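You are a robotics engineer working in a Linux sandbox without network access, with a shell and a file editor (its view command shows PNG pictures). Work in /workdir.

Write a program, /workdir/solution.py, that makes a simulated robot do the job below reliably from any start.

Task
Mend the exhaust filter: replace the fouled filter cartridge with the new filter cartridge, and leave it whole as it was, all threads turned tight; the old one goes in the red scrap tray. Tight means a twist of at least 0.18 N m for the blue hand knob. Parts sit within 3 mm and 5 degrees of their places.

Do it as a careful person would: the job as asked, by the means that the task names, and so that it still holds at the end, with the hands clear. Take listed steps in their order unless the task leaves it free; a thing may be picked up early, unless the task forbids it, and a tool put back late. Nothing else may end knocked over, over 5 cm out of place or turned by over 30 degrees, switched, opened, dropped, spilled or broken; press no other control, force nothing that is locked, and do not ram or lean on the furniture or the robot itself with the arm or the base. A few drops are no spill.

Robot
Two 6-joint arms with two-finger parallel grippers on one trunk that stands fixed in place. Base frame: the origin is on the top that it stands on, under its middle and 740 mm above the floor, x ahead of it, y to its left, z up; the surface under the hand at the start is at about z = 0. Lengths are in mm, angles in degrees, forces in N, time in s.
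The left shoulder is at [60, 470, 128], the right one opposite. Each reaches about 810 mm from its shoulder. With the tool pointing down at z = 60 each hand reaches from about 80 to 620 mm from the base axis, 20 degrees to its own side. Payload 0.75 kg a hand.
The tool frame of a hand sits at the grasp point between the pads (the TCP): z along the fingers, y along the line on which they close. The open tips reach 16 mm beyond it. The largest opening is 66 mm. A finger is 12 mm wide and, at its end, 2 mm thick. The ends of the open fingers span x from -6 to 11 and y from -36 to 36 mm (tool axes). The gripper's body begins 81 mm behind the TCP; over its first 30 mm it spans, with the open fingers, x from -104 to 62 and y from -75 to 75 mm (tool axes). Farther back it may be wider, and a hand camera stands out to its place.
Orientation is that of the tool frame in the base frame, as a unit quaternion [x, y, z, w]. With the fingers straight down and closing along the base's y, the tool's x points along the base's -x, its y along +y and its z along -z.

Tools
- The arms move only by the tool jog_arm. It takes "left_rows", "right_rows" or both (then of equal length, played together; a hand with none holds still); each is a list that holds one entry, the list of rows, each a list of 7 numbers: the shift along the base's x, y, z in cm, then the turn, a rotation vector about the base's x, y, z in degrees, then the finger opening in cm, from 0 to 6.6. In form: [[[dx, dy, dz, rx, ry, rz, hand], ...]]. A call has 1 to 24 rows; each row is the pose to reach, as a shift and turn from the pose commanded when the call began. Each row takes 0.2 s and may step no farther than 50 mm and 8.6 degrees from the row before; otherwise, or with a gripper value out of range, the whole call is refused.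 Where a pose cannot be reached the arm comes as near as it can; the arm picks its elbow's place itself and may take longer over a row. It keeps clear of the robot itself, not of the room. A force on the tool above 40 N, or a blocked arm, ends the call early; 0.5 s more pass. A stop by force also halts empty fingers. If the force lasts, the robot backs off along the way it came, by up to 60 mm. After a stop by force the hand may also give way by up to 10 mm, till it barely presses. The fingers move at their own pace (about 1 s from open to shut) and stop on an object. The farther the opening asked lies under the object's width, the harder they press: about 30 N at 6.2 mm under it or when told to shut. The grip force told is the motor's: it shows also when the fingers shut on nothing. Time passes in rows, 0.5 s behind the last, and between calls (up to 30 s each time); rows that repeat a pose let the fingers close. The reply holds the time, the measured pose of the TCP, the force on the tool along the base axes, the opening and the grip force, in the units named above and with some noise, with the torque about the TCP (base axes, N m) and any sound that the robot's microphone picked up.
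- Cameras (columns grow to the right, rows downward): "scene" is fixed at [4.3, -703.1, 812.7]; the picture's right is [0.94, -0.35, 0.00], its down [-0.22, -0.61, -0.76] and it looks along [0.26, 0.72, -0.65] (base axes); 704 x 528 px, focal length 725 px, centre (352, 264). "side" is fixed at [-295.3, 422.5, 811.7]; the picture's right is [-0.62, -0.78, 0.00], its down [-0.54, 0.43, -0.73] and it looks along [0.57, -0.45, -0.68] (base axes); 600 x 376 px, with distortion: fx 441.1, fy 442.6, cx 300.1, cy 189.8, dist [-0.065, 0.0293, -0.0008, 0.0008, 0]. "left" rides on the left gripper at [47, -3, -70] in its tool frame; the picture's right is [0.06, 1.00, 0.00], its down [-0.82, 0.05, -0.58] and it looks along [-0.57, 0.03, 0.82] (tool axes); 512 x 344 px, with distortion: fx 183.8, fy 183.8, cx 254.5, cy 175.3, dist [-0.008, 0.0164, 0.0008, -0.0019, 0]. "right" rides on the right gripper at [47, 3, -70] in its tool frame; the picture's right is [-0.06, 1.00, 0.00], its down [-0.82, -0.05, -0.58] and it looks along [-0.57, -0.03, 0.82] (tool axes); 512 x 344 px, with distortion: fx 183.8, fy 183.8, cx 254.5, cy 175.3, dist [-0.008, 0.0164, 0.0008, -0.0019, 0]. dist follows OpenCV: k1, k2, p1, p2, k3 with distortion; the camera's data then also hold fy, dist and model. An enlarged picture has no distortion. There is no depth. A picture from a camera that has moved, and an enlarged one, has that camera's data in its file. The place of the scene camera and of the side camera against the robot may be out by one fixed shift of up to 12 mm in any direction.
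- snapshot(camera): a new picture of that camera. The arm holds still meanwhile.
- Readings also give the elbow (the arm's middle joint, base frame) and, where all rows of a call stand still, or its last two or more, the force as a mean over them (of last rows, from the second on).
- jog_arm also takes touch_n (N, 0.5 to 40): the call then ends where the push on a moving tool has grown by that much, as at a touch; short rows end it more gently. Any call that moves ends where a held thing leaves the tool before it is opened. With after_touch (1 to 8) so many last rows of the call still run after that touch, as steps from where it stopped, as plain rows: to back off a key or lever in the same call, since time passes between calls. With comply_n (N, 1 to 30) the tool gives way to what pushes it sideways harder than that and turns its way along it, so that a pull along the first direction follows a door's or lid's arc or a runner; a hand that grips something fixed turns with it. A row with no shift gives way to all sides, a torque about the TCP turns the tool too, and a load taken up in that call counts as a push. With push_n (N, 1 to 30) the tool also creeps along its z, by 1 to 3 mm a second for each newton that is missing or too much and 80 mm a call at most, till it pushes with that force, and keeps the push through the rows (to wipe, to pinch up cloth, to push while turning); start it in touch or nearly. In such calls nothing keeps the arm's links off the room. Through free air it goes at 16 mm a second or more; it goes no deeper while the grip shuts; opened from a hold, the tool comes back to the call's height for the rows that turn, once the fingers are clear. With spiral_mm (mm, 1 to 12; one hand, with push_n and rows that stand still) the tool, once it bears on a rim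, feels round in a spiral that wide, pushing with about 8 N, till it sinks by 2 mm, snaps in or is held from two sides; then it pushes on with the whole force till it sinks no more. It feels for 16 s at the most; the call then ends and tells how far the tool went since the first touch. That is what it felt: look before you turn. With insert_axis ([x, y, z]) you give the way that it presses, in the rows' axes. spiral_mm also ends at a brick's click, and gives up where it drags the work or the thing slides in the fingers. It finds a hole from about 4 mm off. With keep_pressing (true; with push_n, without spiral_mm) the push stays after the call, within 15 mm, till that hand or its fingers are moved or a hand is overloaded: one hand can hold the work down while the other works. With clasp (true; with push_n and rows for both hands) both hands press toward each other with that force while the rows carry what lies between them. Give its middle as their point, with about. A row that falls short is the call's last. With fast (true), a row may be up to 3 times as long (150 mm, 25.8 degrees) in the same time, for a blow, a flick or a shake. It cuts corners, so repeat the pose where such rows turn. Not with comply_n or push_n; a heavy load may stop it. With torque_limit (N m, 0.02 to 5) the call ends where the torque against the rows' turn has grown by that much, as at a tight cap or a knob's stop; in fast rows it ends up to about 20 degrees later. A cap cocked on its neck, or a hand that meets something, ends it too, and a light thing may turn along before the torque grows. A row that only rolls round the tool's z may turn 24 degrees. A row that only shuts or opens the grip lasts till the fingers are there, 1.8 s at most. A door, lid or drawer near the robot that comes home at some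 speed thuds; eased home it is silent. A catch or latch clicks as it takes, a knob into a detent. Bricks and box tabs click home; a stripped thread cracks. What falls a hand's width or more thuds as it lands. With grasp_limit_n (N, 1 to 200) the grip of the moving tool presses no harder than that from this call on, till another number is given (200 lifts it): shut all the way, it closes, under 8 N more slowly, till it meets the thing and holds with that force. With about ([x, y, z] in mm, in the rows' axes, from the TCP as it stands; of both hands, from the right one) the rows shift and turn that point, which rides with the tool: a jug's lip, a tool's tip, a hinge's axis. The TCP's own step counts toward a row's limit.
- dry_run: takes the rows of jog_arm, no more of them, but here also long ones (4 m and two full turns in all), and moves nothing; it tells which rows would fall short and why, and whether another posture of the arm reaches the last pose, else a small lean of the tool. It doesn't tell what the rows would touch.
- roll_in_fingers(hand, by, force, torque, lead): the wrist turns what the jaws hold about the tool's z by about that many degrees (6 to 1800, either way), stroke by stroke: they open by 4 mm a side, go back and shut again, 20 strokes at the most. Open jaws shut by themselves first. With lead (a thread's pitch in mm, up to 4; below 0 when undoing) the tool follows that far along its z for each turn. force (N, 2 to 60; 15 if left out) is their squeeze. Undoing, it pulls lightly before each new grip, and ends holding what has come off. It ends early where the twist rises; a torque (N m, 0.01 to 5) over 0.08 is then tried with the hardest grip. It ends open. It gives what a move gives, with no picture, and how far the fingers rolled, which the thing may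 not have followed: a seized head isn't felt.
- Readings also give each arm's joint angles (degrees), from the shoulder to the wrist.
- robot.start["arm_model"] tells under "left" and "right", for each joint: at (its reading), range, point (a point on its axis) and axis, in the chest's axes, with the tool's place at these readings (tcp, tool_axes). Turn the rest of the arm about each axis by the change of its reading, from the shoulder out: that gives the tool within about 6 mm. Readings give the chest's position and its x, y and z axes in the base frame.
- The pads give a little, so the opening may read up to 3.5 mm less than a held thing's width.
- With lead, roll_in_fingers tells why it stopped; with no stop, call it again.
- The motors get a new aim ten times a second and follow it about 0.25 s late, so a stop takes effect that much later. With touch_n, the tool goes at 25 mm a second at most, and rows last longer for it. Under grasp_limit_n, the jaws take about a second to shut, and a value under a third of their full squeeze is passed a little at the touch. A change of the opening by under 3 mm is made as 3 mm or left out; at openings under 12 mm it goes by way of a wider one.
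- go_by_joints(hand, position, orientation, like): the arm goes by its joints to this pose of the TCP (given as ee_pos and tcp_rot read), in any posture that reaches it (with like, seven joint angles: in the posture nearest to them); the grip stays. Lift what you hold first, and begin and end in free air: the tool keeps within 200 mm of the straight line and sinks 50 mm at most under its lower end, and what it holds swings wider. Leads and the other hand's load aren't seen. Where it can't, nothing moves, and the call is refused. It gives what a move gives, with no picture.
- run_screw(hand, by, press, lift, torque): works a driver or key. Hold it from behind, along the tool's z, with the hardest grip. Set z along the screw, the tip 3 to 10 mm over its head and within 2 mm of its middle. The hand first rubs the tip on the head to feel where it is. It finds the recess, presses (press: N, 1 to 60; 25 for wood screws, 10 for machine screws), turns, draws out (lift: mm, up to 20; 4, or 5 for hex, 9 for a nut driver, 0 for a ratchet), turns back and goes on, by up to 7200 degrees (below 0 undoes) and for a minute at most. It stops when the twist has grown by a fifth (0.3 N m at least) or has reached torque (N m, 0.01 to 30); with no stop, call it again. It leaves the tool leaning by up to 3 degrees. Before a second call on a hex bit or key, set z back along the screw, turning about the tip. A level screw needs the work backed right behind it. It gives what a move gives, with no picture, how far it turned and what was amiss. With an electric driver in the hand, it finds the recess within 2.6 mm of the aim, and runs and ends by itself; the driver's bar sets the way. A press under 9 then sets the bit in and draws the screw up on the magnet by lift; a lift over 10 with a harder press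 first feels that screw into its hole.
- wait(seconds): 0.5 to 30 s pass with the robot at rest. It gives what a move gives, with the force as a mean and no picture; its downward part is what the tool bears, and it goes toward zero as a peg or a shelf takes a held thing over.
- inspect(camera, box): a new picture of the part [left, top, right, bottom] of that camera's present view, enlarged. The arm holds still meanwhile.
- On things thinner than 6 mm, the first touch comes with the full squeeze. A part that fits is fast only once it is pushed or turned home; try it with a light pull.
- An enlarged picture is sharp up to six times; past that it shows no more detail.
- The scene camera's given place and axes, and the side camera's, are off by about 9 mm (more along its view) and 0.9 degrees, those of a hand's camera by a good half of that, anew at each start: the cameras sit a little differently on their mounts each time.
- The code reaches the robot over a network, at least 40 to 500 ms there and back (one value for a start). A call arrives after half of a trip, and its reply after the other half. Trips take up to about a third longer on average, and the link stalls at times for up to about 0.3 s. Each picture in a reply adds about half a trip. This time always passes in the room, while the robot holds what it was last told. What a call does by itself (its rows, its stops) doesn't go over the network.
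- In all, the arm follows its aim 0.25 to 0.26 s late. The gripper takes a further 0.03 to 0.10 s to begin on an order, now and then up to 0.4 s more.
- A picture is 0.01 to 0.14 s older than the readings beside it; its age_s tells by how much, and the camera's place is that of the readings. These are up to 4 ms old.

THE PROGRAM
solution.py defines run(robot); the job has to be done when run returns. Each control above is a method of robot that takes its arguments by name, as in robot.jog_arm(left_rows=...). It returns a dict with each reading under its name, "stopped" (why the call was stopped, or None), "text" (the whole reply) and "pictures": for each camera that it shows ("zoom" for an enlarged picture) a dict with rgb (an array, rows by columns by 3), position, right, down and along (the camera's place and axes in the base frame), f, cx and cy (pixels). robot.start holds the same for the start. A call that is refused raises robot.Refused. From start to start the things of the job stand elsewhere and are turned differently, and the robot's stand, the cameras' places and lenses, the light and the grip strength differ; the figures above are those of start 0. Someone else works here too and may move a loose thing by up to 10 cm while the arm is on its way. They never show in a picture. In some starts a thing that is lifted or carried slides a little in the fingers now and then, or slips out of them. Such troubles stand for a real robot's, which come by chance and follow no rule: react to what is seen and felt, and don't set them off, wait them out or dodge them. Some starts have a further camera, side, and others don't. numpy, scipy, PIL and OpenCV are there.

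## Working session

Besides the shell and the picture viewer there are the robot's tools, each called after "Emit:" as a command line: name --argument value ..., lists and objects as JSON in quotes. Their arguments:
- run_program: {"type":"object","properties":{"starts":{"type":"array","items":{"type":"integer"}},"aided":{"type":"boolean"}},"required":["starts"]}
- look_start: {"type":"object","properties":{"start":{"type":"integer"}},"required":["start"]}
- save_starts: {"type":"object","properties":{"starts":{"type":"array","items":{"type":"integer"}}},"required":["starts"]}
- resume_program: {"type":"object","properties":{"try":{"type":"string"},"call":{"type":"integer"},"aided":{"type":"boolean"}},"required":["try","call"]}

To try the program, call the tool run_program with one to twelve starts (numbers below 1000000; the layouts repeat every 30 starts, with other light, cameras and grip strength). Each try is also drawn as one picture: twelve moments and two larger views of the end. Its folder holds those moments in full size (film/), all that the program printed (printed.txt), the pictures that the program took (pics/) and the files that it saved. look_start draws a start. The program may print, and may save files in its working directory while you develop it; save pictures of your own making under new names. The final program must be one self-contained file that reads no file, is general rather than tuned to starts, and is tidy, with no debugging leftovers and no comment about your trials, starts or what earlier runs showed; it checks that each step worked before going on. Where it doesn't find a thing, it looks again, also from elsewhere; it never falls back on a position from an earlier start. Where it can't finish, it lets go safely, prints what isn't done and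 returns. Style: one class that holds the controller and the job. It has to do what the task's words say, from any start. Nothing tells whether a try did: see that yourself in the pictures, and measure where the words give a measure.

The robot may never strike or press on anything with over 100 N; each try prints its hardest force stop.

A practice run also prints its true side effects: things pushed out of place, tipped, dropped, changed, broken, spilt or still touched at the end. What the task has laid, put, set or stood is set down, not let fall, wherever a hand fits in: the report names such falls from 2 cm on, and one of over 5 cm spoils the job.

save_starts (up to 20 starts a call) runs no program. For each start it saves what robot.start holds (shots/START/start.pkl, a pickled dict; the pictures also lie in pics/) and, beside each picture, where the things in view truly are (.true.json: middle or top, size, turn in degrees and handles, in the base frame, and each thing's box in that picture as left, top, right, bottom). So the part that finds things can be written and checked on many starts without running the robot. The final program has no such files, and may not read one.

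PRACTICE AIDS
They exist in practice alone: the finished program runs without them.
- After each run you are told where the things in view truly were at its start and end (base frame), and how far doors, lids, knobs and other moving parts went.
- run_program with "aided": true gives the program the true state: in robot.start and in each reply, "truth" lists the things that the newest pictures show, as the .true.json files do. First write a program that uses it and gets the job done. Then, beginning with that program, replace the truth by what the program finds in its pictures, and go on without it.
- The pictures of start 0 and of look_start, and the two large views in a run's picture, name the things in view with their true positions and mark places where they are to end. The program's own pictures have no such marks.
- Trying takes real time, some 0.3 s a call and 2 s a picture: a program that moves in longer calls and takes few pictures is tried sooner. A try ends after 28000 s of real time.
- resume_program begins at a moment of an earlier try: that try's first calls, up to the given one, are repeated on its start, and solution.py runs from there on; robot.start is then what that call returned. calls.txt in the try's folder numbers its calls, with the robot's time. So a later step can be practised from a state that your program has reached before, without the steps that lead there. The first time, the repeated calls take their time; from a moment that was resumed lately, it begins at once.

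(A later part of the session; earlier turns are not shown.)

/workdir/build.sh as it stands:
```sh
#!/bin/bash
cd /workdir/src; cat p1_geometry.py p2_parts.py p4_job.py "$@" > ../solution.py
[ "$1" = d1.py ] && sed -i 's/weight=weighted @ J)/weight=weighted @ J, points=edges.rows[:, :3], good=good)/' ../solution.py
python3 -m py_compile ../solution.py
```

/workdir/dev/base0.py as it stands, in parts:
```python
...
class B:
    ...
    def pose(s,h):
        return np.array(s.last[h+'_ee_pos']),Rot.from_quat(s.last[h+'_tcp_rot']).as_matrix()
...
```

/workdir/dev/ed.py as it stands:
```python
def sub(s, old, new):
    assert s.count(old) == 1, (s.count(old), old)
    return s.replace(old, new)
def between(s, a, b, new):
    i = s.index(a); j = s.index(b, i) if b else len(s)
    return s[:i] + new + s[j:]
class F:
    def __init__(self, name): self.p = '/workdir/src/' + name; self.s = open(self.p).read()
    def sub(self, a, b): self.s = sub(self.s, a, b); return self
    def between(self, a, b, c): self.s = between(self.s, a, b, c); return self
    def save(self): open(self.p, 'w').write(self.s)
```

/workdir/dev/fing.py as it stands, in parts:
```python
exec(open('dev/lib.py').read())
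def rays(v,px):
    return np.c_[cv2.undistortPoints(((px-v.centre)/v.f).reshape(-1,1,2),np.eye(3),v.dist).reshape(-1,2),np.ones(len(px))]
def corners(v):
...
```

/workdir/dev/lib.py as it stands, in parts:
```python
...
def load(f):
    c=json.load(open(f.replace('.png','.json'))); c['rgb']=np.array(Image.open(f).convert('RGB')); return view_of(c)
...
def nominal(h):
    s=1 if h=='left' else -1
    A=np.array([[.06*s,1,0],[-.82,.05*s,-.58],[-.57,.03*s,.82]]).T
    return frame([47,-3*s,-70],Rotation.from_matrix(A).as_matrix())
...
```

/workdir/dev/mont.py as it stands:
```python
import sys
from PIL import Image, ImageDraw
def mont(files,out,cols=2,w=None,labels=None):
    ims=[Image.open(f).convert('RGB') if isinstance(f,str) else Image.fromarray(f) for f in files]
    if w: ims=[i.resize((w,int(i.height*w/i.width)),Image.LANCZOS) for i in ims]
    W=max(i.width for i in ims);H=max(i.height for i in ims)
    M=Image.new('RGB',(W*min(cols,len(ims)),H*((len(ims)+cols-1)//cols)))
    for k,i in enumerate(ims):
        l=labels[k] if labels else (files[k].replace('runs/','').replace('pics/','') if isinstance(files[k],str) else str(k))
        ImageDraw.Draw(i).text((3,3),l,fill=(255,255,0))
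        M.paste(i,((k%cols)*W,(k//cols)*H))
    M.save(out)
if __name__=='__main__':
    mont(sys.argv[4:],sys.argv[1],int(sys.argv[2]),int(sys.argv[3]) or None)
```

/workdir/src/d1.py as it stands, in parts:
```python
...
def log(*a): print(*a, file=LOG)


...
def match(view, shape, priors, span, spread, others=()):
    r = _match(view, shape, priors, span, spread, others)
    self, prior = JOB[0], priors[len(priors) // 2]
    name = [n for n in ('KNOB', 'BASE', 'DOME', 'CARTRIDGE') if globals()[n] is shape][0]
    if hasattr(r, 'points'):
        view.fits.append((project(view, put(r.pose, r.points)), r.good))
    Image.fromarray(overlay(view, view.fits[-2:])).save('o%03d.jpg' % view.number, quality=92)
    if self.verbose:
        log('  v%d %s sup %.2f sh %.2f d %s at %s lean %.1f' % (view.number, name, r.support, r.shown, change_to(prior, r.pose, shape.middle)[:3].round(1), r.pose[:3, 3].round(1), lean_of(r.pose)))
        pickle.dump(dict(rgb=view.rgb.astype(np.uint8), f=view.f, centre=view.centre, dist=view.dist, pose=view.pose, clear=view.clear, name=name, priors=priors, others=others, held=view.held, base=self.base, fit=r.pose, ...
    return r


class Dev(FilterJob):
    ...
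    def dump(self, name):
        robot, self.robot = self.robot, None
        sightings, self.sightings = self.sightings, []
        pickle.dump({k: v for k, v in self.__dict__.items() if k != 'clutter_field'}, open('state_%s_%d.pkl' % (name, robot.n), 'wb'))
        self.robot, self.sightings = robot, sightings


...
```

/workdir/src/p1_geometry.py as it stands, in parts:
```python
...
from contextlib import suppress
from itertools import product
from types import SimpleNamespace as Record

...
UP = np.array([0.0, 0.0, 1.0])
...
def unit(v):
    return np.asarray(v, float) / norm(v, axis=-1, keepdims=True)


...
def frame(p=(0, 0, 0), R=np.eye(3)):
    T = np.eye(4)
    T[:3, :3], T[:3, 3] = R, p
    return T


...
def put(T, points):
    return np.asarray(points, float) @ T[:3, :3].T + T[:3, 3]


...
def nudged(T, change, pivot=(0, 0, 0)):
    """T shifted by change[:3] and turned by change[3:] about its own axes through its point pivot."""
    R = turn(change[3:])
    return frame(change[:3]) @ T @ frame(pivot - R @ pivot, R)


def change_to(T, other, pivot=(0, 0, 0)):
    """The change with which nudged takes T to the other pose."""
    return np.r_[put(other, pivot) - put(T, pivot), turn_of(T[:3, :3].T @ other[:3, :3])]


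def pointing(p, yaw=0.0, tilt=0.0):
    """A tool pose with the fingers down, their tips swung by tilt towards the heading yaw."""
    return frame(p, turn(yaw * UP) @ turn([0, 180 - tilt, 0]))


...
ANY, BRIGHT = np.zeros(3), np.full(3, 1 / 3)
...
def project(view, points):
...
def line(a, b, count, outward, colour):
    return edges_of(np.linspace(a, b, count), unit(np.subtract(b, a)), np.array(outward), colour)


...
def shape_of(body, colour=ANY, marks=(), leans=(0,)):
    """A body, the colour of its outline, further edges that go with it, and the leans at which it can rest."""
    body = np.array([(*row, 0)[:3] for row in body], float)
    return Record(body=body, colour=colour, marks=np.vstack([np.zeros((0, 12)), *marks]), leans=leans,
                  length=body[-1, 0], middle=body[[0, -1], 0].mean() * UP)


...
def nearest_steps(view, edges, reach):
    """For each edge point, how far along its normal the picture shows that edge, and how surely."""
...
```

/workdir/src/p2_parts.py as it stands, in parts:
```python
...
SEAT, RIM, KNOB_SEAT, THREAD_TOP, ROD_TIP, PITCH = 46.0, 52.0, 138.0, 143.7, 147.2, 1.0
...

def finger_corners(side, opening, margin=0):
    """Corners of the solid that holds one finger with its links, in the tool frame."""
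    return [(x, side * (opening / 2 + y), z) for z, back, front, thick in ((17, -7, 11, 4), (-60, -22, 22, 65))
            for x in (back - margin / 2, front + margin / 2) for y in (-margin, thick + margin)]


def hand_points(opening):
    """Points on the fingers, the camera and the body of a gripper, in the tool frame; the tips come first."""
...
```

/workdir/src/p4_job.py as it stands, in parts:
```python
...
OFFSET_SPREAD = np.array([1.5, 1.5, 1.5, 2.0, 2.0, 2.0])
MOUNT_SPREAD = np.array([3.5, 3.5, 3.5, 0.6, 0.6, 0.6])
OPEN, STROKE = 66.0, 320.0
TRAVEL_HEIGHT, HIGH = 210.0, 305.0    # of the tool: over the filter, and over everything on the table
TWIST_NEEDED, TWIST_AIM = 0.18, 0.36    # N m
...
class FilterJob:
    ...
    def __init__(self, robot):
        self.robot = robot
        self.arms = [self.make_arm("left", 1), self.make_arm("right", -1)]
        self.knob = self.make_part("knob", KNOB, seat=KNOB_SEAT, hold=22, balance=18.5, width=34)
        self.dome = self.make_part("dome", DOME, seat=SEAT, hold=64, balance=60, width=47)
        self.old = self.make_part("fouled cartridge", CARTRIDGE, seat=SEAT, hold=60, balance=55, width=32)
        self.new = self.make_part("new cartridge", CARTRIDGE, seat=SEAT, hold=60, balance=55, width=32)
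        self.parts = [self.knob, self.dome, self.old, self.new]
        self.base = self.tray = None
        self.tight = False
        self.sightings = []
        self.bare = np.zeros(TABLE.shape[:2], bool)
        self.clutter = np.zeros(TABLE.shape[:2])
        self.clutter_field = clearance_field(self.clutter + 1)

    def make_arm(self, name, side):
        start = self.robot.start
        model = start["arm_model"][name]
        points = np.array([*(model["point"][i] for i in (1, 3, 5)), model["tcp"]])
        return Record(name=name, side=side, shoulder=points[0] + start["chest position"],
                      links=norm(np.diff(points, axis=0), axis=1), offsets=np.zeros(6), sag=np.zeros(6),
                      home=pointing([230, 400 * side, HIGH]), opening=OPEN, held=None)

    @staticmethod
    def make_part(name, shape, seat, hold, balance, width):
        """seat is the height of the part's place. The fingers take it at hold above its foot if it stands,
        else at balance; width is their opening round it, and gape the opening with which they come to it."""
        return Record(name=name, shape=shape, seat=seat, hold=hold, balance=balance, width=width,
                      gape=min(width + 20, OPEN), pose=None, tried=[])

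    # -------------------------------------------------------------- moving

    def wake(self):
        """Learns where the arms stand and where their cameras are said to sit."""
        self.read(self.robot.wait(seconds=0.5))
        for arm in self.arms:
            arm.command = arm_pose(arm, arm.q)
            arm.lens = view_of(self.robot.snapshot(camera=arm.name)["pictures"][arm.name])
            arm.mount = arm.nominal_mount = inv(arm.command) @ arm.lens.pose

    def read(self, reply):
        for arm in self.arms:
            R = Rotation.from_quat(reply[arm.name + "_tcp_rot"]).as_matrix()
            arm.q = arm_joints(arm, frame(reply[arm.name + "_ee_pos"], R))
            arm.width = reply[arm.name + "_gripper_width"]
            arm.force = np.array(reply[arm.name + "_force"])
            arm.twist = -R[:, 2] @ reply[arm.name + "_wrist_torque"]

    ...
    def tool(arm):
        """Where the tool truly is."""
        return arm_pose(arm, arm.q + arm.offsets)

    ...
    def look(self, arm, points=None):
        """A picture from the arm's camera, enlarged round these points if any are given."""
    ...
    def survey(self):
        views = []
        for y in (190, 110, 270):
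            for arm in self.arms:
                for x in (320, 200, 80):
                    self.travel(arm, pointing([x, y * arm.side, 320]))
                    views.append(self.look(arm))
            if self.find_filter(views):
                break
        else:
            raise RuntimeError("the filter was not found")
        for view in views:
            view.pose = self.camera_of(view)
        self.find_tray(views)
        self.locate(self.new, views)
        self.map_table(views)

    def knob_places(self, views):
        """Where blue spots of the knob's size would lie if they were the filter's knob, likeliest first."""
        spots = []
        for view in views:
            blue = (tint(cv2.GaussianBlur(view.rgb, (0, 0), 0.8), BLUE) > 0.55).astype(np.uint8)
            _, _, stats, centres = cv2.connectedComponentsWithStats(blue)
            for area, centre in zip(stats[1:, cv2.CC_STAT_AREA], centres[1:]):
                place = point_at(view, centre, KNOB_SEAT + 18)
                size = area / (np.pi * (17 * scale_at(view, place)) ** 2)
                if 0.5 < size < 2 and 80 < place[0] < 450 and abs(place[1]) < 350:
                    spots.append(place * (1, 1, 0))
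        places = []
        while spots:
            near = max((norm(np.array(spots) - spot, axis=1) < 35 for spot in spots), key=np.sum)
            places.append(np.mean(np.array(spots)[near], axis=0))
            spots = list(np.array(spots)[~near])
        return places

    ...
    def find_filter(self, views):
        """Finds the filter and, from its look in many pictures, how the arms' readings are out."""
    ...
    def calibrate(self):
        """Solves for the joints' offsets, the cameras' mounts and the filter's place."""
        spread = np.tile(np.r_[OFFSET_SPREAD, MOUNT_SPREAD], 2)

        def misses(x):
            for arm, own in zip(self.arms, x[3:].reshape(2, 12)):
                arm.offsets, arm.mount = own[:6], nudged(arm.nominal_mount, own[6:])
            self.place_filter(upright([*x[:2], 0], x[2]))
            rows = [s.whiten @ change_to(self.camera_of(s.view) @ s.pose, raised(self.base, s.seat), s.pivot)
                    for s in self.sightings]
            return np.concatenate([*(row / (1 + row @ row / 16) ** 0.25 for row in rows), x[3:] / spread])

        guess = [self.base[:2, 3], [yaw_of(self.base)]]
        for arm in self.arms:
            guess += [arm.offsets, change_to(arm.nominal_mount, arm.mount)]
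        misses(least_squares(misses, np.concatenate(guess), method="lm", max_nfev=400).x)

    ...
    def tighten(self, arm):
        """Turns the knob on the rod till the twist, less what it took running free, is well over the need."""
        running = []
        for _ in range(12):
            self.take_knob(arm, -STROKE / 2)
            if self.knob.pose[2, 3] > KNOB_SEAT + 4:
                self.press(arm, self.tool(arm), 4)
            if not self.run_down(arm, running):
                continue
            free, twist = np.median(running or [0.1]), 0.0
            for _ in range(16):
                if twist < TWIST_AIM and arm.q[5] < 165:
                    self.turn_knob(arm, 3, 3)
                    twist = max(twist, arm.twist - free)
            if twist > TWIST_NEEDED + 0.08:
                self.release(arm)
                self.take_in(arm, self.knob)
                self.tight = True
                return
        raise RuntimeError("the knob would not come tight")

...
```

View /workdir/v/f.png

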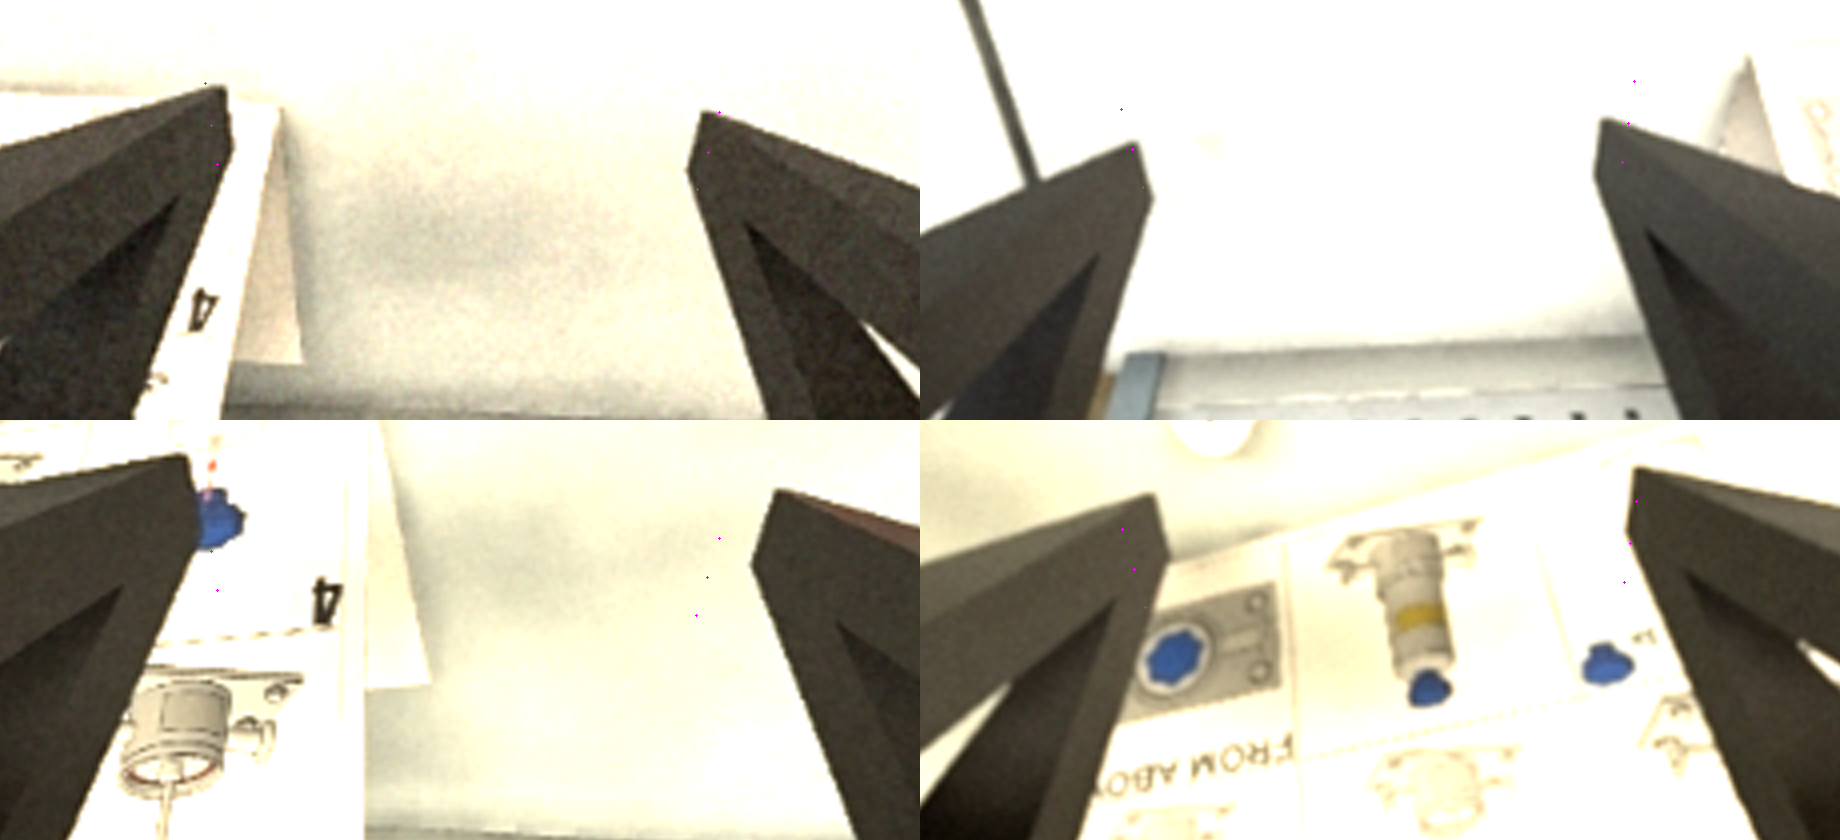

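```bash
cd /workdir; cat > dev/fing2.py <<'E'
exec(open('dev/fing.py').read().split("if __name__")[0])
def lines(v):
    res={}
    for s,c in corners(v).items():
        # A: topmost-inner corner, B: innermost
        B=c[np.argmax(-s*c[:,0]+0.02*c[:,1])]
        A=c[np.argmax(-c[:,1]-0.45*s*c[:,0])]
        segs=[(A,A+unit([s*1,0.42])*60),(A,B),(B,B+unit([s*0.36,1])*80)]
        L=[]
        for k,(a,b) in enumerate(segs):
            for reach in (9,3,2):
                t=unit(b-a); n=np.array([t[1],-t[0]])
                inner=(A+B)/2+np.array([s*14,14])
                if n@(inner-a)>0: n=-n
                m=int(norm(b-a)); u=np.linspace(3.5,m-3.5,max(m-6,4))
                e=Record(at=a+u[:,None]*t,across=np.tile(n,(len(u),1)),rows=np.tile(np.r_[np.zeros(9),-BRIGHT],(len(u),1)))
                f,tr=nearest_steps(v,e,reach if k!=1 else 2.5)
                w=tr+1e-3
                for i in range(6):
                    p=np.polyfit(u,f,1,w=w); r=f-np.polyval(p,u); w=(tr+1e-3)/(1+(r/0.4)**2)
                a,b=a+n*p[1],b+n*np.polyval(p,norm(b-a))
            L.append((a,b,np.median(np.abs(r))))
        res[s]=L
    return res
out=[]
for v in D:
    try:
        L=lines(v)
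    except Exception as e:
        print(v.start,v.hand,e); continue
    q=max(l[2] for s in L for l in L[s])
    out.append(dict(start=v.start,hand=v.hand,q=q,w=v.w,R={s:[rays(v,np.array([a,b])) for a,b,_ in L[s]] for s in L}))
print(np.sort([o['q'] for o in out]))
pickle.dump(out,open('dev/fing.pkl','wb'))
E
python3 dev/fing2.py
cat > dev/fing3.py <<'E'
exec(open('dev/lib.py').read())
import re
out=[o for o in pickle.load(open('dev/fing.pkl','rb')) if o['q']<0.25]
cal={}
for f in sorted(glob.glob('runs/0[23]*/log.txt')):
    for l in open(f):
        m=re.match(r'(left|right) \[(.*?)\] \[(.*?)\]',l)
        if m: cal[int(f.split('start')[1].split('/')[0]),m[1]]=np.array([*map(float,m[3].split())])
def geom(g,s,w):
    A=np.array([g[0],w/2+g[1],g[2]]); B=np.array([g[3],w/2,g[4]])
    C=A+np.array([g[5],g[6],-30]); E=B+np.array([g[7],g[8],-30])
    m=np.array([1,s,1]); return [(A*m,C*m),(A*m,B*m),(B*m,E*m)]
def res1(o,g,x):
    T=inv(nudged(nominal(o['hand']),x)); r=[]
    for s in (-1,1):
        for (a,b),R in zip(geom(g,s,o['w']),o['R'][s]):
            n=np.cross(put(T,a),put(T,b)); n/=norm(n[:2]); r+=list(R@n*184/0.25)
    return np.array(r)
def res(p):
    g=p[:9]; X=p[9:].reshape(-1,6)
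    return np.concatenate([res1(o,g,x) for o,x in zip(out,X)]+[(X/[5,4,5,.55,.55,.55]).ravel(),(g-g0)/[5,1,5,5,5,10,10,10,.5]])
g0=np.array([6,1,16,-3,16,8,20,-5,0.])
from scipy.sparse import lil_matrix
n=len(out); S=lil_matrix((12*n+6*n+9,9+6*n))
for i in range(n):
    S[12*i:12*i+12,:9]=1; S[12*i:12*i+12,9+6*i:15+6*i]=1
for i in range(6*n): S[12*n+i,9+i]=1
for i in range(9): S[18*n+i,i]=1
r=least_squares(res,np.r_[g0,np.zeros(6*n)],jac_sparsity=S,loss='soft_l1',x_scale='jac',max_nfev=60)
g=r.x[:9]; X=r.x[9:].reshape(-1,6); print(n,'g',g,'rms px',np.sqrt(np.mean(r.fun[:12*n]**2))*.25)
print('mean',X.mean(0),'std',X.std(0)); print(np.corrcoef(X[:,:3].T))
C=np.array([np.r_[x[:3],cal[o['start'],o['hand']][:3],o['start'],o['hand']=='left'] for o,x in zip(out,X) if (o['start'],o['hand']) in cal])
d=C[:,:3]-C[:,3:6]; print(len(C),'diff mean',d.mean(0),'std',d.std(0))
for c in C[np.argsort(d[:,2])][[0,1,2,3,-4,-3,-2,-1]]: print(c)
print([c for c in C if c[6] in (90,97)])
E
python3 dev/fing3.py
```

```text
[0.04 0.04 0.04 0.04 0.04 0.05 0.05 0.05 0.05 0.05 0.05 0.05 0.05 0.05 0.05 0.05 0.05 0.05 0.05 0.05 0.06 0.06 0.06 0.06 0.06 0.06 0.06 0.06 0.06 0.06 0.06 0.06 0.06
 0.07 0.07 0.07 0.07 0.07 0.07 0.07 0.07 0.07 0.07 0.07 0.07 0.07 0.08 0.08 0.08 0.08 0.08 0.08 0.08 0.08 0.08 0.09 0.09 0.09 0.09 0.09 0.09 0.1  0.1  0.1  0.11 0.12
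 0.13 0.15 0.21 0.22 0.28 0.29 0.29 0.36 0.38 0.39 0.44 0.45 0.46 0.5  0.5  0.52 0.59 0.59 0.64 0.8  0.86 0.95 1.01 1.02 1.15 1.17 1.19 1.55 1.59 1.66 1.85 1.98 2.
 2.64]
70 g [ 6.93  0.44 16.4  -2.82 15.35  7.28  9.39 -6.39  0.73] rms px 1.8770268131787178
mean [-0.39 -0.27 -0.2  -0.42  0.15  0.14] std [5.21 4.44 4.73 1.88 1.58 1.  ]
[[ 1.   -0.61 -0.23]
 [-0.61  1.   -0.25]
 [-0.23 -0.25  1.  ]]
32 diff mean [-0.13 -1.33 -0.19] std [5.89 5.21 2.62]
[-0.01 -2.29 -4.24  1.31 -3.83  0.58 90.    1.  ]
[ 0.53  0.78 -4.65  2.14  2.01 -1.91 88.    0.  ]
[-1.53  0.29 -1.79 -0.38  0.95  0.75  0.    0.  ]
[ 1.67  3.08 -3.06  3.44  3.57 -0.58 95.    1.  ]
[ -6.34   0.27   6.65  -6.08   2.47   3.93 100.     0.  ]
[-2.44  4.11  6.88 -1.48  4.65  4.12 99.    1.  ]
[-2.85  4.04  5.56 -1.8   4.98  1.25 82.    1.  ]
[ 32.33 -30.6    9.79  -0.21  -0.74  -0.03  94.     0.  ]
[array([-0.01, -2.29, -4.24,  1.31, -3.83,  0.58, 90.  ,  1.  ]), array([-4.77,  2.02,  6.33, -4.05,  3.02,  5.36, 90.  ,  0.  ]), array([ 3.35, -0.81, -7.6 ,  5.39, -0.87, -5.2 , 97.  ,  1.  ])]
```

```bash
cd /workdir; cat > dev/fing4.py <<'E'
exec(open('dev/fing.py').read().split("if __name__")[0])
src=open('dev/fing3.py').read()
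exec(src[src.index('import re'):src.index('def res(p)')].replace("out=[o for o in pickle.load(open('dev/fing.pkl','rb')) if o['q']<0.25]",""))
from scipy.sparse import lil_matrix
g=np.array([6.93,0.44,16.4,-2.82,15.35,7.28,9.39,-6.39,0.73]); g0=g.copy()
def shape(g,w):
    marks=[]
    for s in (-1,1):
        for (a,b),out,n in zip(geom(g,s,w),((1,0,0),(0,-s,0),(0,-s,0)),(24,10,24)):
            t=unit(b-a); marks.append(line(a+t,b-t,n,out,-BRIGHT))
    return shape_of([(0,0.01),(0.01,0.01)],ANY,marks)
for it in range(2):
    out=[]
    for v in D:
        v.pose=nominal(v.hand); sh=shape(g,v.w)
        pri=[frame(v.pose[:3,2]*d) for d in (-14,-7,0,7,14)]
        r=match(v,sh,pri,18,(8,8,8,1.5,1.5,1.5))
        R={}; q=0
        for s in (-1,1):
            R[s]=[]
            for k,(a,b) in enumerate(geom(g,s,v.w)):
                a,b=project(v,put(r.pose,np.array([a,b])))
                for reach in (2,1.5):
                    t=unit(b-a); n=np.array([t[1],-t[0]])
                    if n@(project(v,put(r.pose,np.array([[3,s*39,0.]])))[0]-a)>0: n=-n
                    m=int(norm(b-a)); u=np.linspace(3.5,m-3.5,max(m-6,4))
                    e=Record(at=a+u[:,None]*t,across=np.tile(n,(len(u),1)),rows=np.tile(np.r_[np.zeros(9),-BRIGHT],(len(u),1)))
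                    f,tr=nearest_steps(v,e,reach); w=tr+1e-3
                    for i in range(6):
                        p=np.polyfit(u,f,1,w=w); rr=f-np.polyval(p,u); w=(tr+1e-3)/(1+(rr/0.4)**2)
                    a,b=a+n*p[1],b+n*np.polyval(p,norm(b-a))
                q=max(q,np.median(np.abs(rr))); R[s].append(rays(v,np.array([a,b])))
        out.append(dict(start=v.start,hand=v.hand,q=q,w=v.w,R=R,sup=r.support,x=change_to(nominal(v.hand),inv(r.pose)@v.pose)))
    print('sup',np.sort([o['sup'] for o in out])[:20],'q',np.sort([o['q'] for o in out])[-20:])
    out=[o for o in out if o['q']<0.2 and o['sup']>0.7]
    def res(p):
        g=p[:9]; X=p[9:].reshape(-1,6)
        return np.concatenate([res1(o,g,x) for o,x in zip(out,X)]+[(X/[5,4,5,.55,.55,.55]).ravel(),(g-g0)/[5,1,5,5,5,10,10,10,.5]])
    n=len(out); S=lil_matrix((12*n+6*n+9,9+6*n))
    for i in range(n): S[12*i:12*i+12,:9]=1; S[12*i:12*i+12,9+6*i:15+6*i]=1
    for i in range(6*n): S[12*n+i,9+i]=1
    for i in range(9): S[18*n+i,i]=1
    r=least_squares(res,np.r_[g,np.concatenate([o['x'] for o in out])],jac_sparsity=S,loss='soft_l1',x_scale='jac',max_nfev=40)
    g=r.x[:9]; X=r.x[9:].reshape(-1,6); print(n,'g',g,'rms px',np.sqrt(np.mean(r.fun[:12*n].reshape(-1,12)**2,0))*.25)
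    print('mean',X.mean(0),'std',X.std(0)); print(np.corrcoef(X[:,:3].T))
    C=np.array([np.r_[x,cal[o['start'],o['hand']],o['start'],o['hand']=='left'] for o,x in zip(out,X) if (o['start'],o['hand']) in cal])
    d=C[:,:6]-C[:,6:12]; print(len(C),'diff mean',d.mean(0),'std',d.std(0))
for c in C[np.argsort(d[:,2])][[0,1,2,3,-4,-3,-2,-1]]: print(c)
E
python3 dev/fing4.py
```

```text
sup [0. 0. 0. 0. 0. 0. 0. 0. 0. 0. 0. 0. 0. 0. 0. 0. 0. 0. 0. 0.] q [ 4.82  4.83  5.    5.09  5.11  5.83  5.89  6.14  6.25  6.97  7.25  8.04  8.13  9.23 11.   11.07 17.05 27.29 34.3  39.55]Traceback (most recent call last):
  File "/workdir/dev/fing4.py", line 43, in <module>
    r=least_squares(res,np.r_[g,np.concatenate([o['x'] for o in out])],jac_sparsity=S,loss='soft_l1',x_scale='jac',max_nfev=40)
                                ~~~~~~~~~~~~~~^^^^^^^^^^^^^^^^^^^^^^^
ValueError: need at least one array to concatenate
```

```bash
cd /workdir; python3 - <<'E'
s=open('dev/fing4.py').read()
s=s.replace("v.pose=nominal(v.hand); sh","W=pointing([0,0,300]); v.pose=W@nominal(v.hand); sh").replace("pri=[frame(v.pose[:3,2]*d) for","pri=[frame(v.pose[:3,2]*d)@W for")
open('dev/fing4.py','w').write(s)
E
python3 dev/fing4.py
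```

```text
sup [0.9  0.91 0.92 0.93 0.93 0.94 0.95 0.96 0.96 0.96 0.96 0.96 0.96 0.96 0.96 0.98 0.98 0.98 0.98 0.98] q [0.09 0.09 0.09 0.09 0.09 0.1  0.1  0.1  0.1  0.11 0.11 0.12 0.12 0.12 0.12 0.13 0.13 0.13 0.15 0.16]
100 g [ 8.74  0.42 16.11 -1.02 15.18  6.39 12.07 -9.4   2.23] rms px [0.1  0.06 0.17 0.16 0.18 0.15 0.09 0.06 0.17 0.14 0.1  0.1 ]
mean [-0.09  0.24  0.03 -0.02 -0.06  0.02] std [3.99 2.87 4.73 0.29 0.33 0.26]
[[ 1.   -0.02 -0.61]
 [-0.02  1.   -0.  ]
 [-0.61 -0.    1.  ]]
52 diff mean [ 0.18 -0.11 -0.37 -0.05  0.01  0.04] std [0.33 0.5  2.91 0.12 0.26 0.22]
sup [0.9  0.91 0.92 0.93 0.93 0.95 0.95 0.95 0.95 0.95 0.95 0.97 0.97 0.97 0.97 0.97 0.97 0.97 0.97 0.98] q [0.08 0.09 0.09 0.09 0.09 0.09 0.1  0.1  0.11 0.11 0.11 0.12 0.12 0.12 0.13 0.13 0.13 0.13 0.13 0.14]
100 g [ 8.75  0.41 16.1  -1.01 15.18  6.34 12.21 -9.54  2.31] rms px [0.1  0.06 0.17 0.16 0.17 0.15 0.1  0.06 0.17 0.13 0.09 0.1 ]
mean [-0.1   0.25  0.03 -0.02 -0.07  0.02] std [4.   2.88 4.73 0.29 0.34 0.26]
[[ 1.   -0.02 -0.61]
 [-0.02  1.    0.  ]
 [-0.61  0.    1.  ]]
52 diff mean [ 0.18 -0.09 -0.38 -0.05  0.    0.04] std [0.32 0.47 2.91 0.11 0.26 0.22]
[10.48  1.16 -7.98  0.27  0.06  0.07 10.8   0.89 -0.17  0.06  0.42  0.09 97.    0.  ]
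[ -1.39   1.52  -2.73   0.11   0.13   0.55  -2.21   1.22   3.34   0.33   0.14   0.27 100.     1.  ]
[ 0.42 -1.44 -5.4   0.14 -0.23  0.03 -0.21 -0.74 -0.03  0.26 -0.26 -0.02 94.    0.  ]
[ 1.5  -3.53 -4.55  0.22  0.    0.03  1.31 -3.83  0.58  0.22 -0.08  0.11 90.    1.  ]
[-5.47 -0.61  4.71 -0.05  0.04 -0.17 -6.08 -0.62  0.2   0.11 -0.14 -0.27 92.    1.  ]
[-3.79  4.97  1.87  0.35  0.16 -0.26 -4.13  4.4  -3.79  0.51  0.01 -0.42 85.    1.  ]
[ 1.64 -2.14  7.13 -0.2  -0.09  0.24  1.42 -2.73  1.35 -0.18 -0.09  0.02  1.    1.  ]
[ 2.61  2.81  6.92  0.45  0.16 -0.25  2.68  2.34 -0.03  0.36  0.01 -0.11 91.    1.  ]
```

```bash
cd /workdir; python3 - <<'E'
import sys; sys.path.insert(0,'dev')
from ed import F
f=F('p2_parts.py')
f.sub('''def finger_corners(side''','''def finger_edges(side):
    """The outline of an open finger's end as the camera on its own hand sees it, in the tool frame."""
    corners = np.array([(15.1, 45.55, -13.9), (8.75, 33.35, 16.1), (-1, 32.95, 15.2), (-10.55, 35.25, -14.8)])
    return [line(*np.linspace(a, b, 12)[[1, -2]], int(norm(b - a)), (1 - side * b[0] / 99, -side, 0), -BRIGHT)
            for a, b in pairwise(corners * (1, side, 1))]


FINGERS = shape_of([(-111, 30), (-81, 30)], ANY, [*finger_edges(-1), *finger_edges(1)])
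FINGERS.middle = 10 * UP


def finger_corners(side''')
f.between('''    corners = np.array([(15.1''','''FINGERS = shape_of''','''    back, front, rear, inner = np.array([(15.1, 45.55, -13.9), (8.75, 33.35, 16.1), (-1, 32.95, 15.2),
                                         (-10.55, 35.25, -14.8)]) * (1, side, 1)
    pieces = ((front, back, (1, 0, 0)), (front, rear, (0, -side, 0)), (rear, inner, (0, -side, 0)))
    return [line(a + unit(b - a), b - unit(b - a), int(norm(b - a)), outward, -BRIGHT) for a, b, outward in pieces]


''')
f.save()
E
cat > dev/fing5.py <<'E'
exec(open('dev/fing.py').read().split("if __name__")[0])
src=open('dev/fing3.py').read()
exec(src[src.index('import re'):src.index('def geom')].replace("out=[o for o in pickle.load(open('dev/fing.pkl','rb')) if o['q']<0.25]",""))
O=[];t=time.time()
for v in D:
    W=pointing([0,0,300]); N=nominal(v.hand); v.pose=W@N
    r=match(v,FINGERS,[frame(v.pose[:3,2]*d)@W for d in (-14,-7,0,7,14)],18,(8,8,8,.4,.4,.4))
    M=inv(r.pose)@v.pose; c=cal.get((v.start,v.hand))
    O.append(np.r_[v.start,v.hand=='left',r.support,r.shown,change_to(N,M),c[:3] if c is not None else [np.nan]*3])
O=np.array(O); print((time.time()-t)/len(D)); print(np.sort(O[:,2])[:10],np.sort(O[:,3])[:5]); print(O[:,4:10].mean(0),O[:,4:10].std(0),np.abs(O[:,4:7]).max(0))
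d=O[:,4:7]-O[:,10:]; print(np.nanmean(d,0),np.nanstd(d,0)); print(O[np.isin(O[:,0],(97,90,91,100))])
E
python3 dev/fing5.py
```

```text
0.38019586324691773
[0.82 0.85 0.87 0.88 0.88 0.9  0.9  0.91 0.91 0.91] [0.4  0.4  0.4  0.41 0.41]
[-0.56  0.13  1.36  0.01 -0.01  0.01] [4.29 3.15 5.04 0.11 0.13 0.36] [10.7   7.88 12.21]
[-0.3  -0.21  1.02] [1.12 1.21 3.74]
[[ 90.     1.     0.9    0.53  -2.45  -6.67   7.28  -0.02   0.27  -1.14   1.31  -3.83   0.58]
 [ 90.     0.     1.     0.53  -4.     2.68   5.82  -0.16  -0.1    0.12  -4.05   3.02   5.36]
 [ 91.     1.     0.99   0.51   2.89   2.97   7.06   0.2    0.05  -0.24   2.68   2.34  -0.03]
 [ 91.     0.     1.     0.43   5.46  -2.48  -5.02   0.05  -0.12  -0.     5.66  -0.91  -5.36]
 [ 97.     1.     1.     0.42   5.59  -0.88  -7.64   0.16   0.04   0.23   5.39  -0.87  -5.2 ]
 [ 97.     0.     1.     0.42  10.7    1.29  -7.78   0.1    0.01   0.05  10.8    0.89  -0.17]
 [100.     1.     1.     0.44  -1.4    1.71  -2.52   0.07   0.01   0.46  -2.21   1.22   3.34]
 [100.     0.     1.     0.55  -5.98   1.8    6.06  -0.07  -0.15   0.71  -6.08   2.47   3.93]]
```

```bash
cd /workdir; sed -i 's/outward, -BRIGHT) for a, b, outward in pieces/outward, -BRIGHT \/ 7) for a, b, outward in pieces/' src/p2_parts.py; sed -i 's/for d in (-14,-7,0,7,14)\],18/for d in range(-20,21,5)],16/' dev/fing5.py; python3 dev/fing5.py
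```

```text
0.5373698258399964
[0.9  0.91 0.92 0.93 0.94 0.94 0.94 0.96 0.97 0.97] [0.4  0.4  0.41 0.41 0.41]
[-0.18  0.16  0.21  0.01 -0.01  0.02] [4.07 3.07 4.67 0.1  0.09 0.23] [10.71  7.88 12.06]
[ 0.08 -0.21 -0.18] [0.34 0.73 2.88]
[[ 90.     1.     1.     0.41   1.56  -3.58  -4.27   0.1    0.02  -0.     1.31  -3.83   0.58]
 [ 90.     0.     1.     0.52  -4.     2.68   5.83  -0.16  -0.1    0.12  -4.05   3.02   5.36]
 [ 91.     1.     0.97   0.51   2.93   2.96   7.11   0.15   0.06  -0.23   2.68   2.34  -0.03]
 [ 91.     0.     1.     0.43   5.46  -2.49  -5.     0.05  -0.11  -0.01   5.66  -0.91  -5.36]
 [ 97.     1.     1.     0.42   5.59  -0.88  -7.63   0.15   0.04   0.23   5.39  -0.87  -5.2 ]
 [ 97.     0.     0.97   0.42  10.71   1.31  -7.75   0.09  -0.     0.05  10.8    0.89  -0.17]
 [100.     1.     1.     0.44  -1.4    1.71  -2.52   0.07   0.01   0.46  -2.21   1.22   3.34]
 [100.     0.     1.     0.55  -5.99   1.76   6.07  -0.06  -0.13   0.71  -6.08   2.47   3.93]]
```

```bash
cd /workdir; sed -i 's/^FINGERS = shape_of.*/FINGERS = shape_of([(-200, 0.1), (-199.9, 0.1)], ANY, [*finger_edges(-1), *finger_edges(1)])    # no body in view/' src/p2_parts.py; echo "pickle.dump({(o['start'],o['hand']=='left'):x for o,x in zip(out,X)},open('dev/fingX.pkl','wb'))" >> dev/fing4.py; python3 dev/fing4.py > /dev/null; cat >> dev/fing5.py <<'E'
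X=pickle.load(open('dev/fingX.pkl','rb'))
tcp=lambda h,x: put(inv(nudged(nominal(h),x)),10*UP)
e=np.array([tcp('left' if o[1] else 'right',o[4:10])-tcp('left' if o[1] else 'right',X[o[0],bool(o[1])]) for o in O]); print('tcp err',e.mean(0),e.std(0),np.abs(e).max(0)); print(O[np.argsort(-norm(e,axis=1))[:3]])
E
python3 dev/fing5.py | grep -v '^ \[ *\(9[017]\|100\)\.'
```

```text
0.534053099155426
[0.9  0.91 0.92 0.93 0.94 0.94 0.94 0.96 0.97 0.97] [0.94 0.96 0.97 0.98 0.98]
[-0.18  0.16  0.21  0.01 -0.01  0.02] [4.07 3.07 4.67 0.1  0.09 0.23] [10.71  7.88 12.06]
[ 0.08 -0.21 -0.18] [0.34 0.73 2.88]
[[ 90.     1.     1.     0.98   1.56  -3.58  -4.27   0.1    0.02  -0.     1.31  -3.83   0.58]
tcp err [ 0.    0.06 -0.2 ] [0.05 0.08 0.18] [0.35 0.43 1.28]
[[ 0.    0.    0.91  0.99 -0.31  0.43 -0.81  0.01 -0.06 -0.02 -0.38  0.95  0.75]
 [16.    0.    0.98  0.99 -2.93 -7.03 -4.57 -0.01 -0.07 -0.28 -2.45 -5.8  -3.55]
 [ 8.    1.    0.98  0.98  2.51  2.35 -4.   -0.13  0.16 -0.19   nan   nan   nan]]
```

```bash
cd /workdir; python3 - <<'E'
import sys; sys.path.insert(0,'dev')
from ed import F
f=F('p1_geometry.py')
f.sub("from itertools import product\n","from copy import copy\nfrom itertools import product\n").save()
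f=F('p4_job.py')
f.sub('''MOUNT_SPREAD = np.array([3.5, 3.5, 3.5, 0.6, 0.6, 0.6])
''','''MOUNT_SPREAD, SEEN_MOUNT_SPREAD = np.array([4.0, 4.0, 4.0, 0.4, 0.4, 0.4]), np.full(6, 0.4)
''')
f.sub("seat=KNOB_SEAT, hold=22,","seat=KNOB_SEAT, hold=23,")
f.sub('''                      home=pointing([230, 400 * side, HIGH]), opening=OPEN, held=None)''','''                      mount_spread=MOUNT_SPREAD, home=pointing([230, 400 * side, HIGH]), opening=OPEN, held=None)''')
f.sub("arm.mount = arm.nominal_mount = inv(arm.command)","arm.mount = arm.prior_mount = arm.nominal_mount = inv(arm.command)")
f.sub('''                    views.append(self.look(arm))
            if self.find_filter(views):''','''                    views.append(self.look(arm))
                self.sight_fingers(arm, [view for view in views if view.arm is arm])
            if self.find_filter(views):''')
f.sub('''    def knob_places(self, views):''','''    @staticmethod
    def sight_fingers(arm, views):
        """Sees from the open fingers in the arm's own views just how its camera sits on the hand."""
        changes = []
        for view in map(copy, views):
            view.clear, view.pose = np.ones_like(view.clear), arm.home @ arm.nominal_mount
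            priors = [frame(view.pose[:3, 2] * depth) @ arm.home for depth in range(-20, 21, 5)]
            seen = match(view, FINGERS, priors, 16, (8, 8, 8, 0.4, 0.4, 0.4))
            if seen.support > 0.8:
                changes.append(change_to(arm.nominal_mount, inv(seen.pose) @ view.pose))
        if changes:
            arm.mount = arm.prior_mount = nudged(arm.nominal_mount, np.median(changes, axis=0))
            arm.mount_spread = SEEN_MOUNT_SPREAD

    def knob_places(self, views):''')
f.sub("spread = np.tile(np.r_[OFFSET_SPREAD, MOUNT_SPREAD], 2)","spread = np.concatenate([np.r_[OFFSET_SPREAD, arm.mount_spread] for arm in self.arms])")
f.sub("own[:6], nudged(arm.nominal_mount, own[6:])","own[:6], nudged(frame(), own[6:]) @ arm.prior_mount")
f.sub("guess += [arm.offsets, change_to(arm.nominal_mount, arm.mount)]","guess += [arm.offsets, change_to(frame(), arm.mount @ inv(arm.prior_mount))]")
f.sub('''            if twist > TWIST_NEEDED + 0.08:
''','''            off_dome = put(self.tool(arm), hand_points(arm.width)[:4])[:, 2].min() > KNOB_SEAT + 2
            if twist > TWIST_NEEDED + 0.08 and off_dome:
''')
f.save()
f=F('d1.py')
f.sub("for n in ('KNOB', 'BASE', 'DOME', 'CARTRIDGE')","for n in ('KNOB', 'BASE', 'DOME', 'CARTRIDGE', 'FINGERS')")
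f.sub("    if hasattr(r, 'points'):\n","    if name == 'FINGERS':\n        log('  fingers %.2f' % r.support, change_to(view.arm.nominal_mount, inv(r.pose) @ view.pose)); return r\n    if hasattr(r, 'points'):\n")
f.save()
E
./build.sh d1.py r1.py; awk 'length>120' src/p[124]*.py
```

```text
(no output)
```

Emit:
run_program --starts '[97,90]'

```text
start 97: the program ran to its end; ended at 562 s after 289 calls; force stops 0; side effects: none; picture: runs/038_start97/film.png
truly, at the start (base frame, mm): new filter cartridge middle [246.0, 5.0, 37.0], turned -133.0 degrees; steel filter dome middle [185.0, -20.0, 92.0], turned -90.0 degrees; blue hand knob middle [185.0, -20.0, 150.0], turned -90.0 degrees; scrap top [205.0, 265.0, 4.0], turned -90.0 degrees; red scrap tray middle [205.0, 265.0, 18.0], turned -90.0 degrees; filter leaflet middle [513.0, -25.0, 133.0], turned -90.0 degrees
truly, at the end (base frame, mm): new filter cartridge middle [185.0, -20.0, 83.0], turned 15.0 degrees; steel filter dome middle [185.0, -20.0, 92.0], turned -89.0 degrees; blue hand knob middle [185.0, -20.0, 150.0], turned -29.0 degrees; fouled filter cartridge middle [206.0, 265.0, 41.0], turned -18.0 degrees; scrap top [205.0, 265.0, 4.0], turned -90.0 degrees; red scrap tray middle [205.0, 265.0, 18.0], turned -90.0 degrees
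The cartridge is changed and the knob is tight.

start 90: the program ran to its end; ended at 540 s after 294 calls; force stops 0; side effects: none; picture: runs/038_start90/film.png
truly, at the start (base frame, mm): new filter cartridge middle [181.0, -83.0, 37.0], turned 89.0 degrees; steel filter dome middle [285.0, 30.0, 92.0], turned -90.0 degrees; blue hand knob middle [285.0, 30.0, 150.0], turned -90.0 degrees; scrap top [305.0, 315.0, 4.0], turned -90.0 degrees; red scrap tray middle [305.0, 315.0, 18.0], turned -90.0 degrees; filter leaflet middle [588.0, 97.0, 133.0], turned -77.0 degrees
truly, at the end (base frame, mm): new filter cartridge middle [285.0, 30.0, 83.0], turned 134.0 degrees; steel filter dome middle [285.0, 29.0, 92.0], turned -90.0 degrees; blue hand knob middle [285.0, 30.0, 150.0], turned -20.0 degrees; fouled filter cartridge middle [304.0, 317.0, 41.0], turned -90.0 degrees; scrap top [305.0, 315.0, 4.0], turned -90.0 degrees; red scrap tray middle [305.0, 315.0, 18.0], turned -90.0 degrees
The cartridge is changed and the knob is tight.
```

```bash
cd /workdir; for s in 97 90; do ./L 038_start$s | head -10; ./L 038_start$s | sed -n '/^SCREW/,$p' | grep -v lead | cut -c1-120; done; for r in runs/038_*; do grep -A3 'set_down' $r/log.txt | grep 'press' | head -0; grep 'press [26] ' $r/log.txt; done
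```

```text
  fingers 1.00 [ 5.64 -0.58 -7.58  0.2   0.01  0.22]
  fingers 1.00 [ 5.65 -0.6  -7.69  0.2   0.01  0.19]
  fingers 1.00 [ 5.66 -0.62 -7.67  0.18  0.02  0.19]
  fingers 1.00 [10.95  1.6  -7.18  0.03  0.04  0.03]
  fingers 1.00 [10.94  1.73 -7.31  0.08  0.01  0.05]
  fingers 1.00 [10.96  1.68 -7.14  0.03  0.04  0.06]
left [ 1.29 -1.42  1.46 -3.52  2.02  0.15] [ 5.39 -0.63 -7.95  0.47 -0.02  0.18]
right [ 0.48 -1.09  1.07  2.45 -1.56 -2.01] [11.15  1.06 -7.12  0.02  0.36  0.17]
base [178.94 -19.78] sightings 18
  tray [196. 268.] 90
SCREW  call 223 t 425 right
  v51 BASE sup 0.92 sh 0.34 d [ 0.6 -1.3  0.7] at [179.4 -20.5   0.7] lean 0.4
  v52 KNOB sup 0.98 sh 1.00 d [0.7 0.  0. ] at [177.8 -19.6 159.8] lean 0.5
  settle True 1 [ 0.5 -0.3  0.3  0.1  0. ] z 175
  settle True 1 [0.5 0.1 1.  0.1 0.2] z 172
  press 5 short 5.0 [-1.31  1.19 -0.05] F [-0.2  4.  12.7] foot [178.34 -19.95 144.37]
  press -8 short 8.0 [0. 0. 0.] F [  0.1  -0.8 -24.3] foot [178.87 -20.32 141.49]
  settle True 1 [0.3 0.8 0.5 0.1 0.5] z 166
  width 34.2
  settle True 2 [ 0.1 -0.5 -0.3  0.  -0.2] z 165
  width 34.2
  settle True 1 [-0.6  0.2  1.4  0.2  0.2] z 164
  width 34.2
  settle True 1 [-0.3  1.   1.2 -0.1  0.2] z 163
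  width 33.9
TIGHTEN  call 257 t 495 right
  settle False 5 [-0.9  0.3  0.1 -0.2  0.2] z 162
  width 34.6
  turn 60 q -98 twist 0.07 z 139.10
  turn 60 q -38 twist 0.07 z 138.93
  turn 60 q 22 twist 0.06 z 138.76
  turn 60 q 82 twist 0.07 z 138.60
  turn 60 q 141 twist 0.05 z 138.43
  settle True 2 [-0.1  0.2  0.6  0.   0. ] z 161
  width 34.2
  turn 60 q -99 twist 0.02 z 138.27
  turn 60 q -39 twist 0.05 z 138.10
  turn 60 q 21 twist 0.03 z 137.93
  turn 60 q 81 twist 0.03 z 137.77
   STOP 549: stopped in row 9 (right hand): the torque grew by the amount asked; the commanded pose is now the measured 
  turn 60 q 112 twist -0.19 z 137.68
  turn 3 q 112 twist 0.24 z 137.68
  turn 3 q 114 twist 0.31 z 137.67
  turn 3 q 117 twist 0.38 z 137.67
  turn 3 q 119 twist 0.46 z 137.66
  v53 KNOB sup 0.89 sh 1.00 d [ 0.4 -0.3 -0.3] at [179.1 -19.8 137.5] lean 0.5
  fingers 1.00 [ 1.41 -3.19 -4.01  0.16 -0.02  0.01]
  fingers 0.98 [ 1.47 -3.27 -4.02  0.1   0.02 -0.  ]
  fingers 1.00 [ 1.44 -3.23 -3.97  0.14  0.    0.01]
  fingers 1.00 [-3.58  3.07  5.91 -0.11 -0.06  0.13]
  fingers 0.99 [-3.6   3.07  5.93 -0.1  -0.06  0.15]
  fingers 1.00 [-3.55  3.07  5.99 -0.14 -0.05  0.13]
left [ 0.49 -0.92  1.04  0.39  2.41  0.98] [ 1.36 -3.66 -4.06  0.22 -0.07  0.01]
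right [ 0.84 -0.8   1.11  1.24 -1.96 -0.01] [-3.76  3.42  6.27 -0.43 -0.2   0.03]
base [278.93  33.27] sightings 18
  tray [296. 320.] 90
SCREW  call 218 t 401 left
  v51 BASE sup 0.90 sh 0.40 d [-1.2 -0.  -0.4] at [278.3  32.9  -0.4] lean 0.4
  v52 KNOB sup 0.93 sh 1.00 d [-0.2 -1.2 -0.2] at [280.   32.6 157.9] lean 1.5
  settle True 2 [-0.8  0.3  0.1 -0.2  0.1] z 173
  settle True 5 [-0.  -0.3  0.1  0.1  0. ] z 170
  press 5 short 5.7 [1.62 1.41 0.73] F [ 2.2 -3.3 10.6] foot [279.13  34.6  144.03]
  press -8 short 7.8 [-0.1  -0.02  0.2 ] F [ -1.6   2.9 -22.7] foot [278.65  34.8  142.8 ]
  settle True 2 [-0.2  0.3  0.2 -0.1 -0.2] z 166
  width 34.5
  settle False 5 [-1.4 -0.6  0.3 -0.2  0. ] z 165
  width 34.2
  settle True 2 [-0.2  1.1  0.6 -0.1  0. ] z 164
  width 34.0
  settle True 2 [ 0.4 -0.2  1.7  0.  -0.2] z 163
  width 34.2
TIGHTEN  call 262 t 472 left
  settle False 5 [ 1.8  0.7 -1.   0.1  0. ] z 162
  width 34.2
  turn 60 q -102 twist 0.06 z 139.10
  turn 60 q -42 twist 0.10 z 138.93
  turn 60 q 18 twist 0.04 z 138.77
  turn 60 q 79 twist 0.03 z 138.60
  turn 60 q 139 twist 0.02 z 138.43
  settle True 1 [0.2 0.5 1.5 0.  0.1] z 161
  width 34.5
  turn 60 q -102 twist 0.05 z 138.27
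  turn 60 q -42 twist 0.02 z 138.10
  turn 60 q 18 twist 0.02 z 137.93
  turn 60 q 78 twist 0.01 z 137.77
   STOP 525: stopped in row 8 (left hand): the torque grew by the amount asked; the commanded pose is now the measured o
  turn 60 q 103 twist -0.20 z 137.70
  turn 3 q 103 twist 0.23 z 137.70
  turn 3 q 106 twist 0.31 z 137.69
  turn 3 q 108 twist 0.37 z 137.68
  turn 3 q 111 twist 0.44 z 137.68
  v53 KNOB sup 0.95 sh 1.00 d [-0.6 -1.6 -0.3] at [278.8  33.2 137.5] lean 0.4
  press 2 short 1.7 [ 0.07  1.98 -0.25] F [-1.5  3.9 10.5] foot [140.08  86.12  -0.25]
  press 6 short 5.5 [ 0.04  1.07 -0.52] F [-1.1  5.2 19.3] foot [140.02  85.05  -0.52]
  press 2 short 1.9 [-1.72  0.76 -0.07] F [-1.9  4.9 17.6] foot [194.07 161.03  -0.07]
  press 2 short 1.8 [-0.8   0.56 -0.18] F [-4.9  1.7 18.3] foot [295.16 320.59   3.82]
  press 2 short 1.7 [-1.47 -0.07 -0.35] F [-1.5 -2.6 15.7] foot [ 178.56 -196.07   -0.35]
  press 2 short 3.3 [0.25 0.95 1.28] F [ 0.4  2.1 13.7] foot [ 292.33 -162.54    1.28]
  press 2 short 1.6 [-0.04  0.24 -0.39] F [-1.9  1.7 13.8] foot [195.84 268.54   3.59]
```

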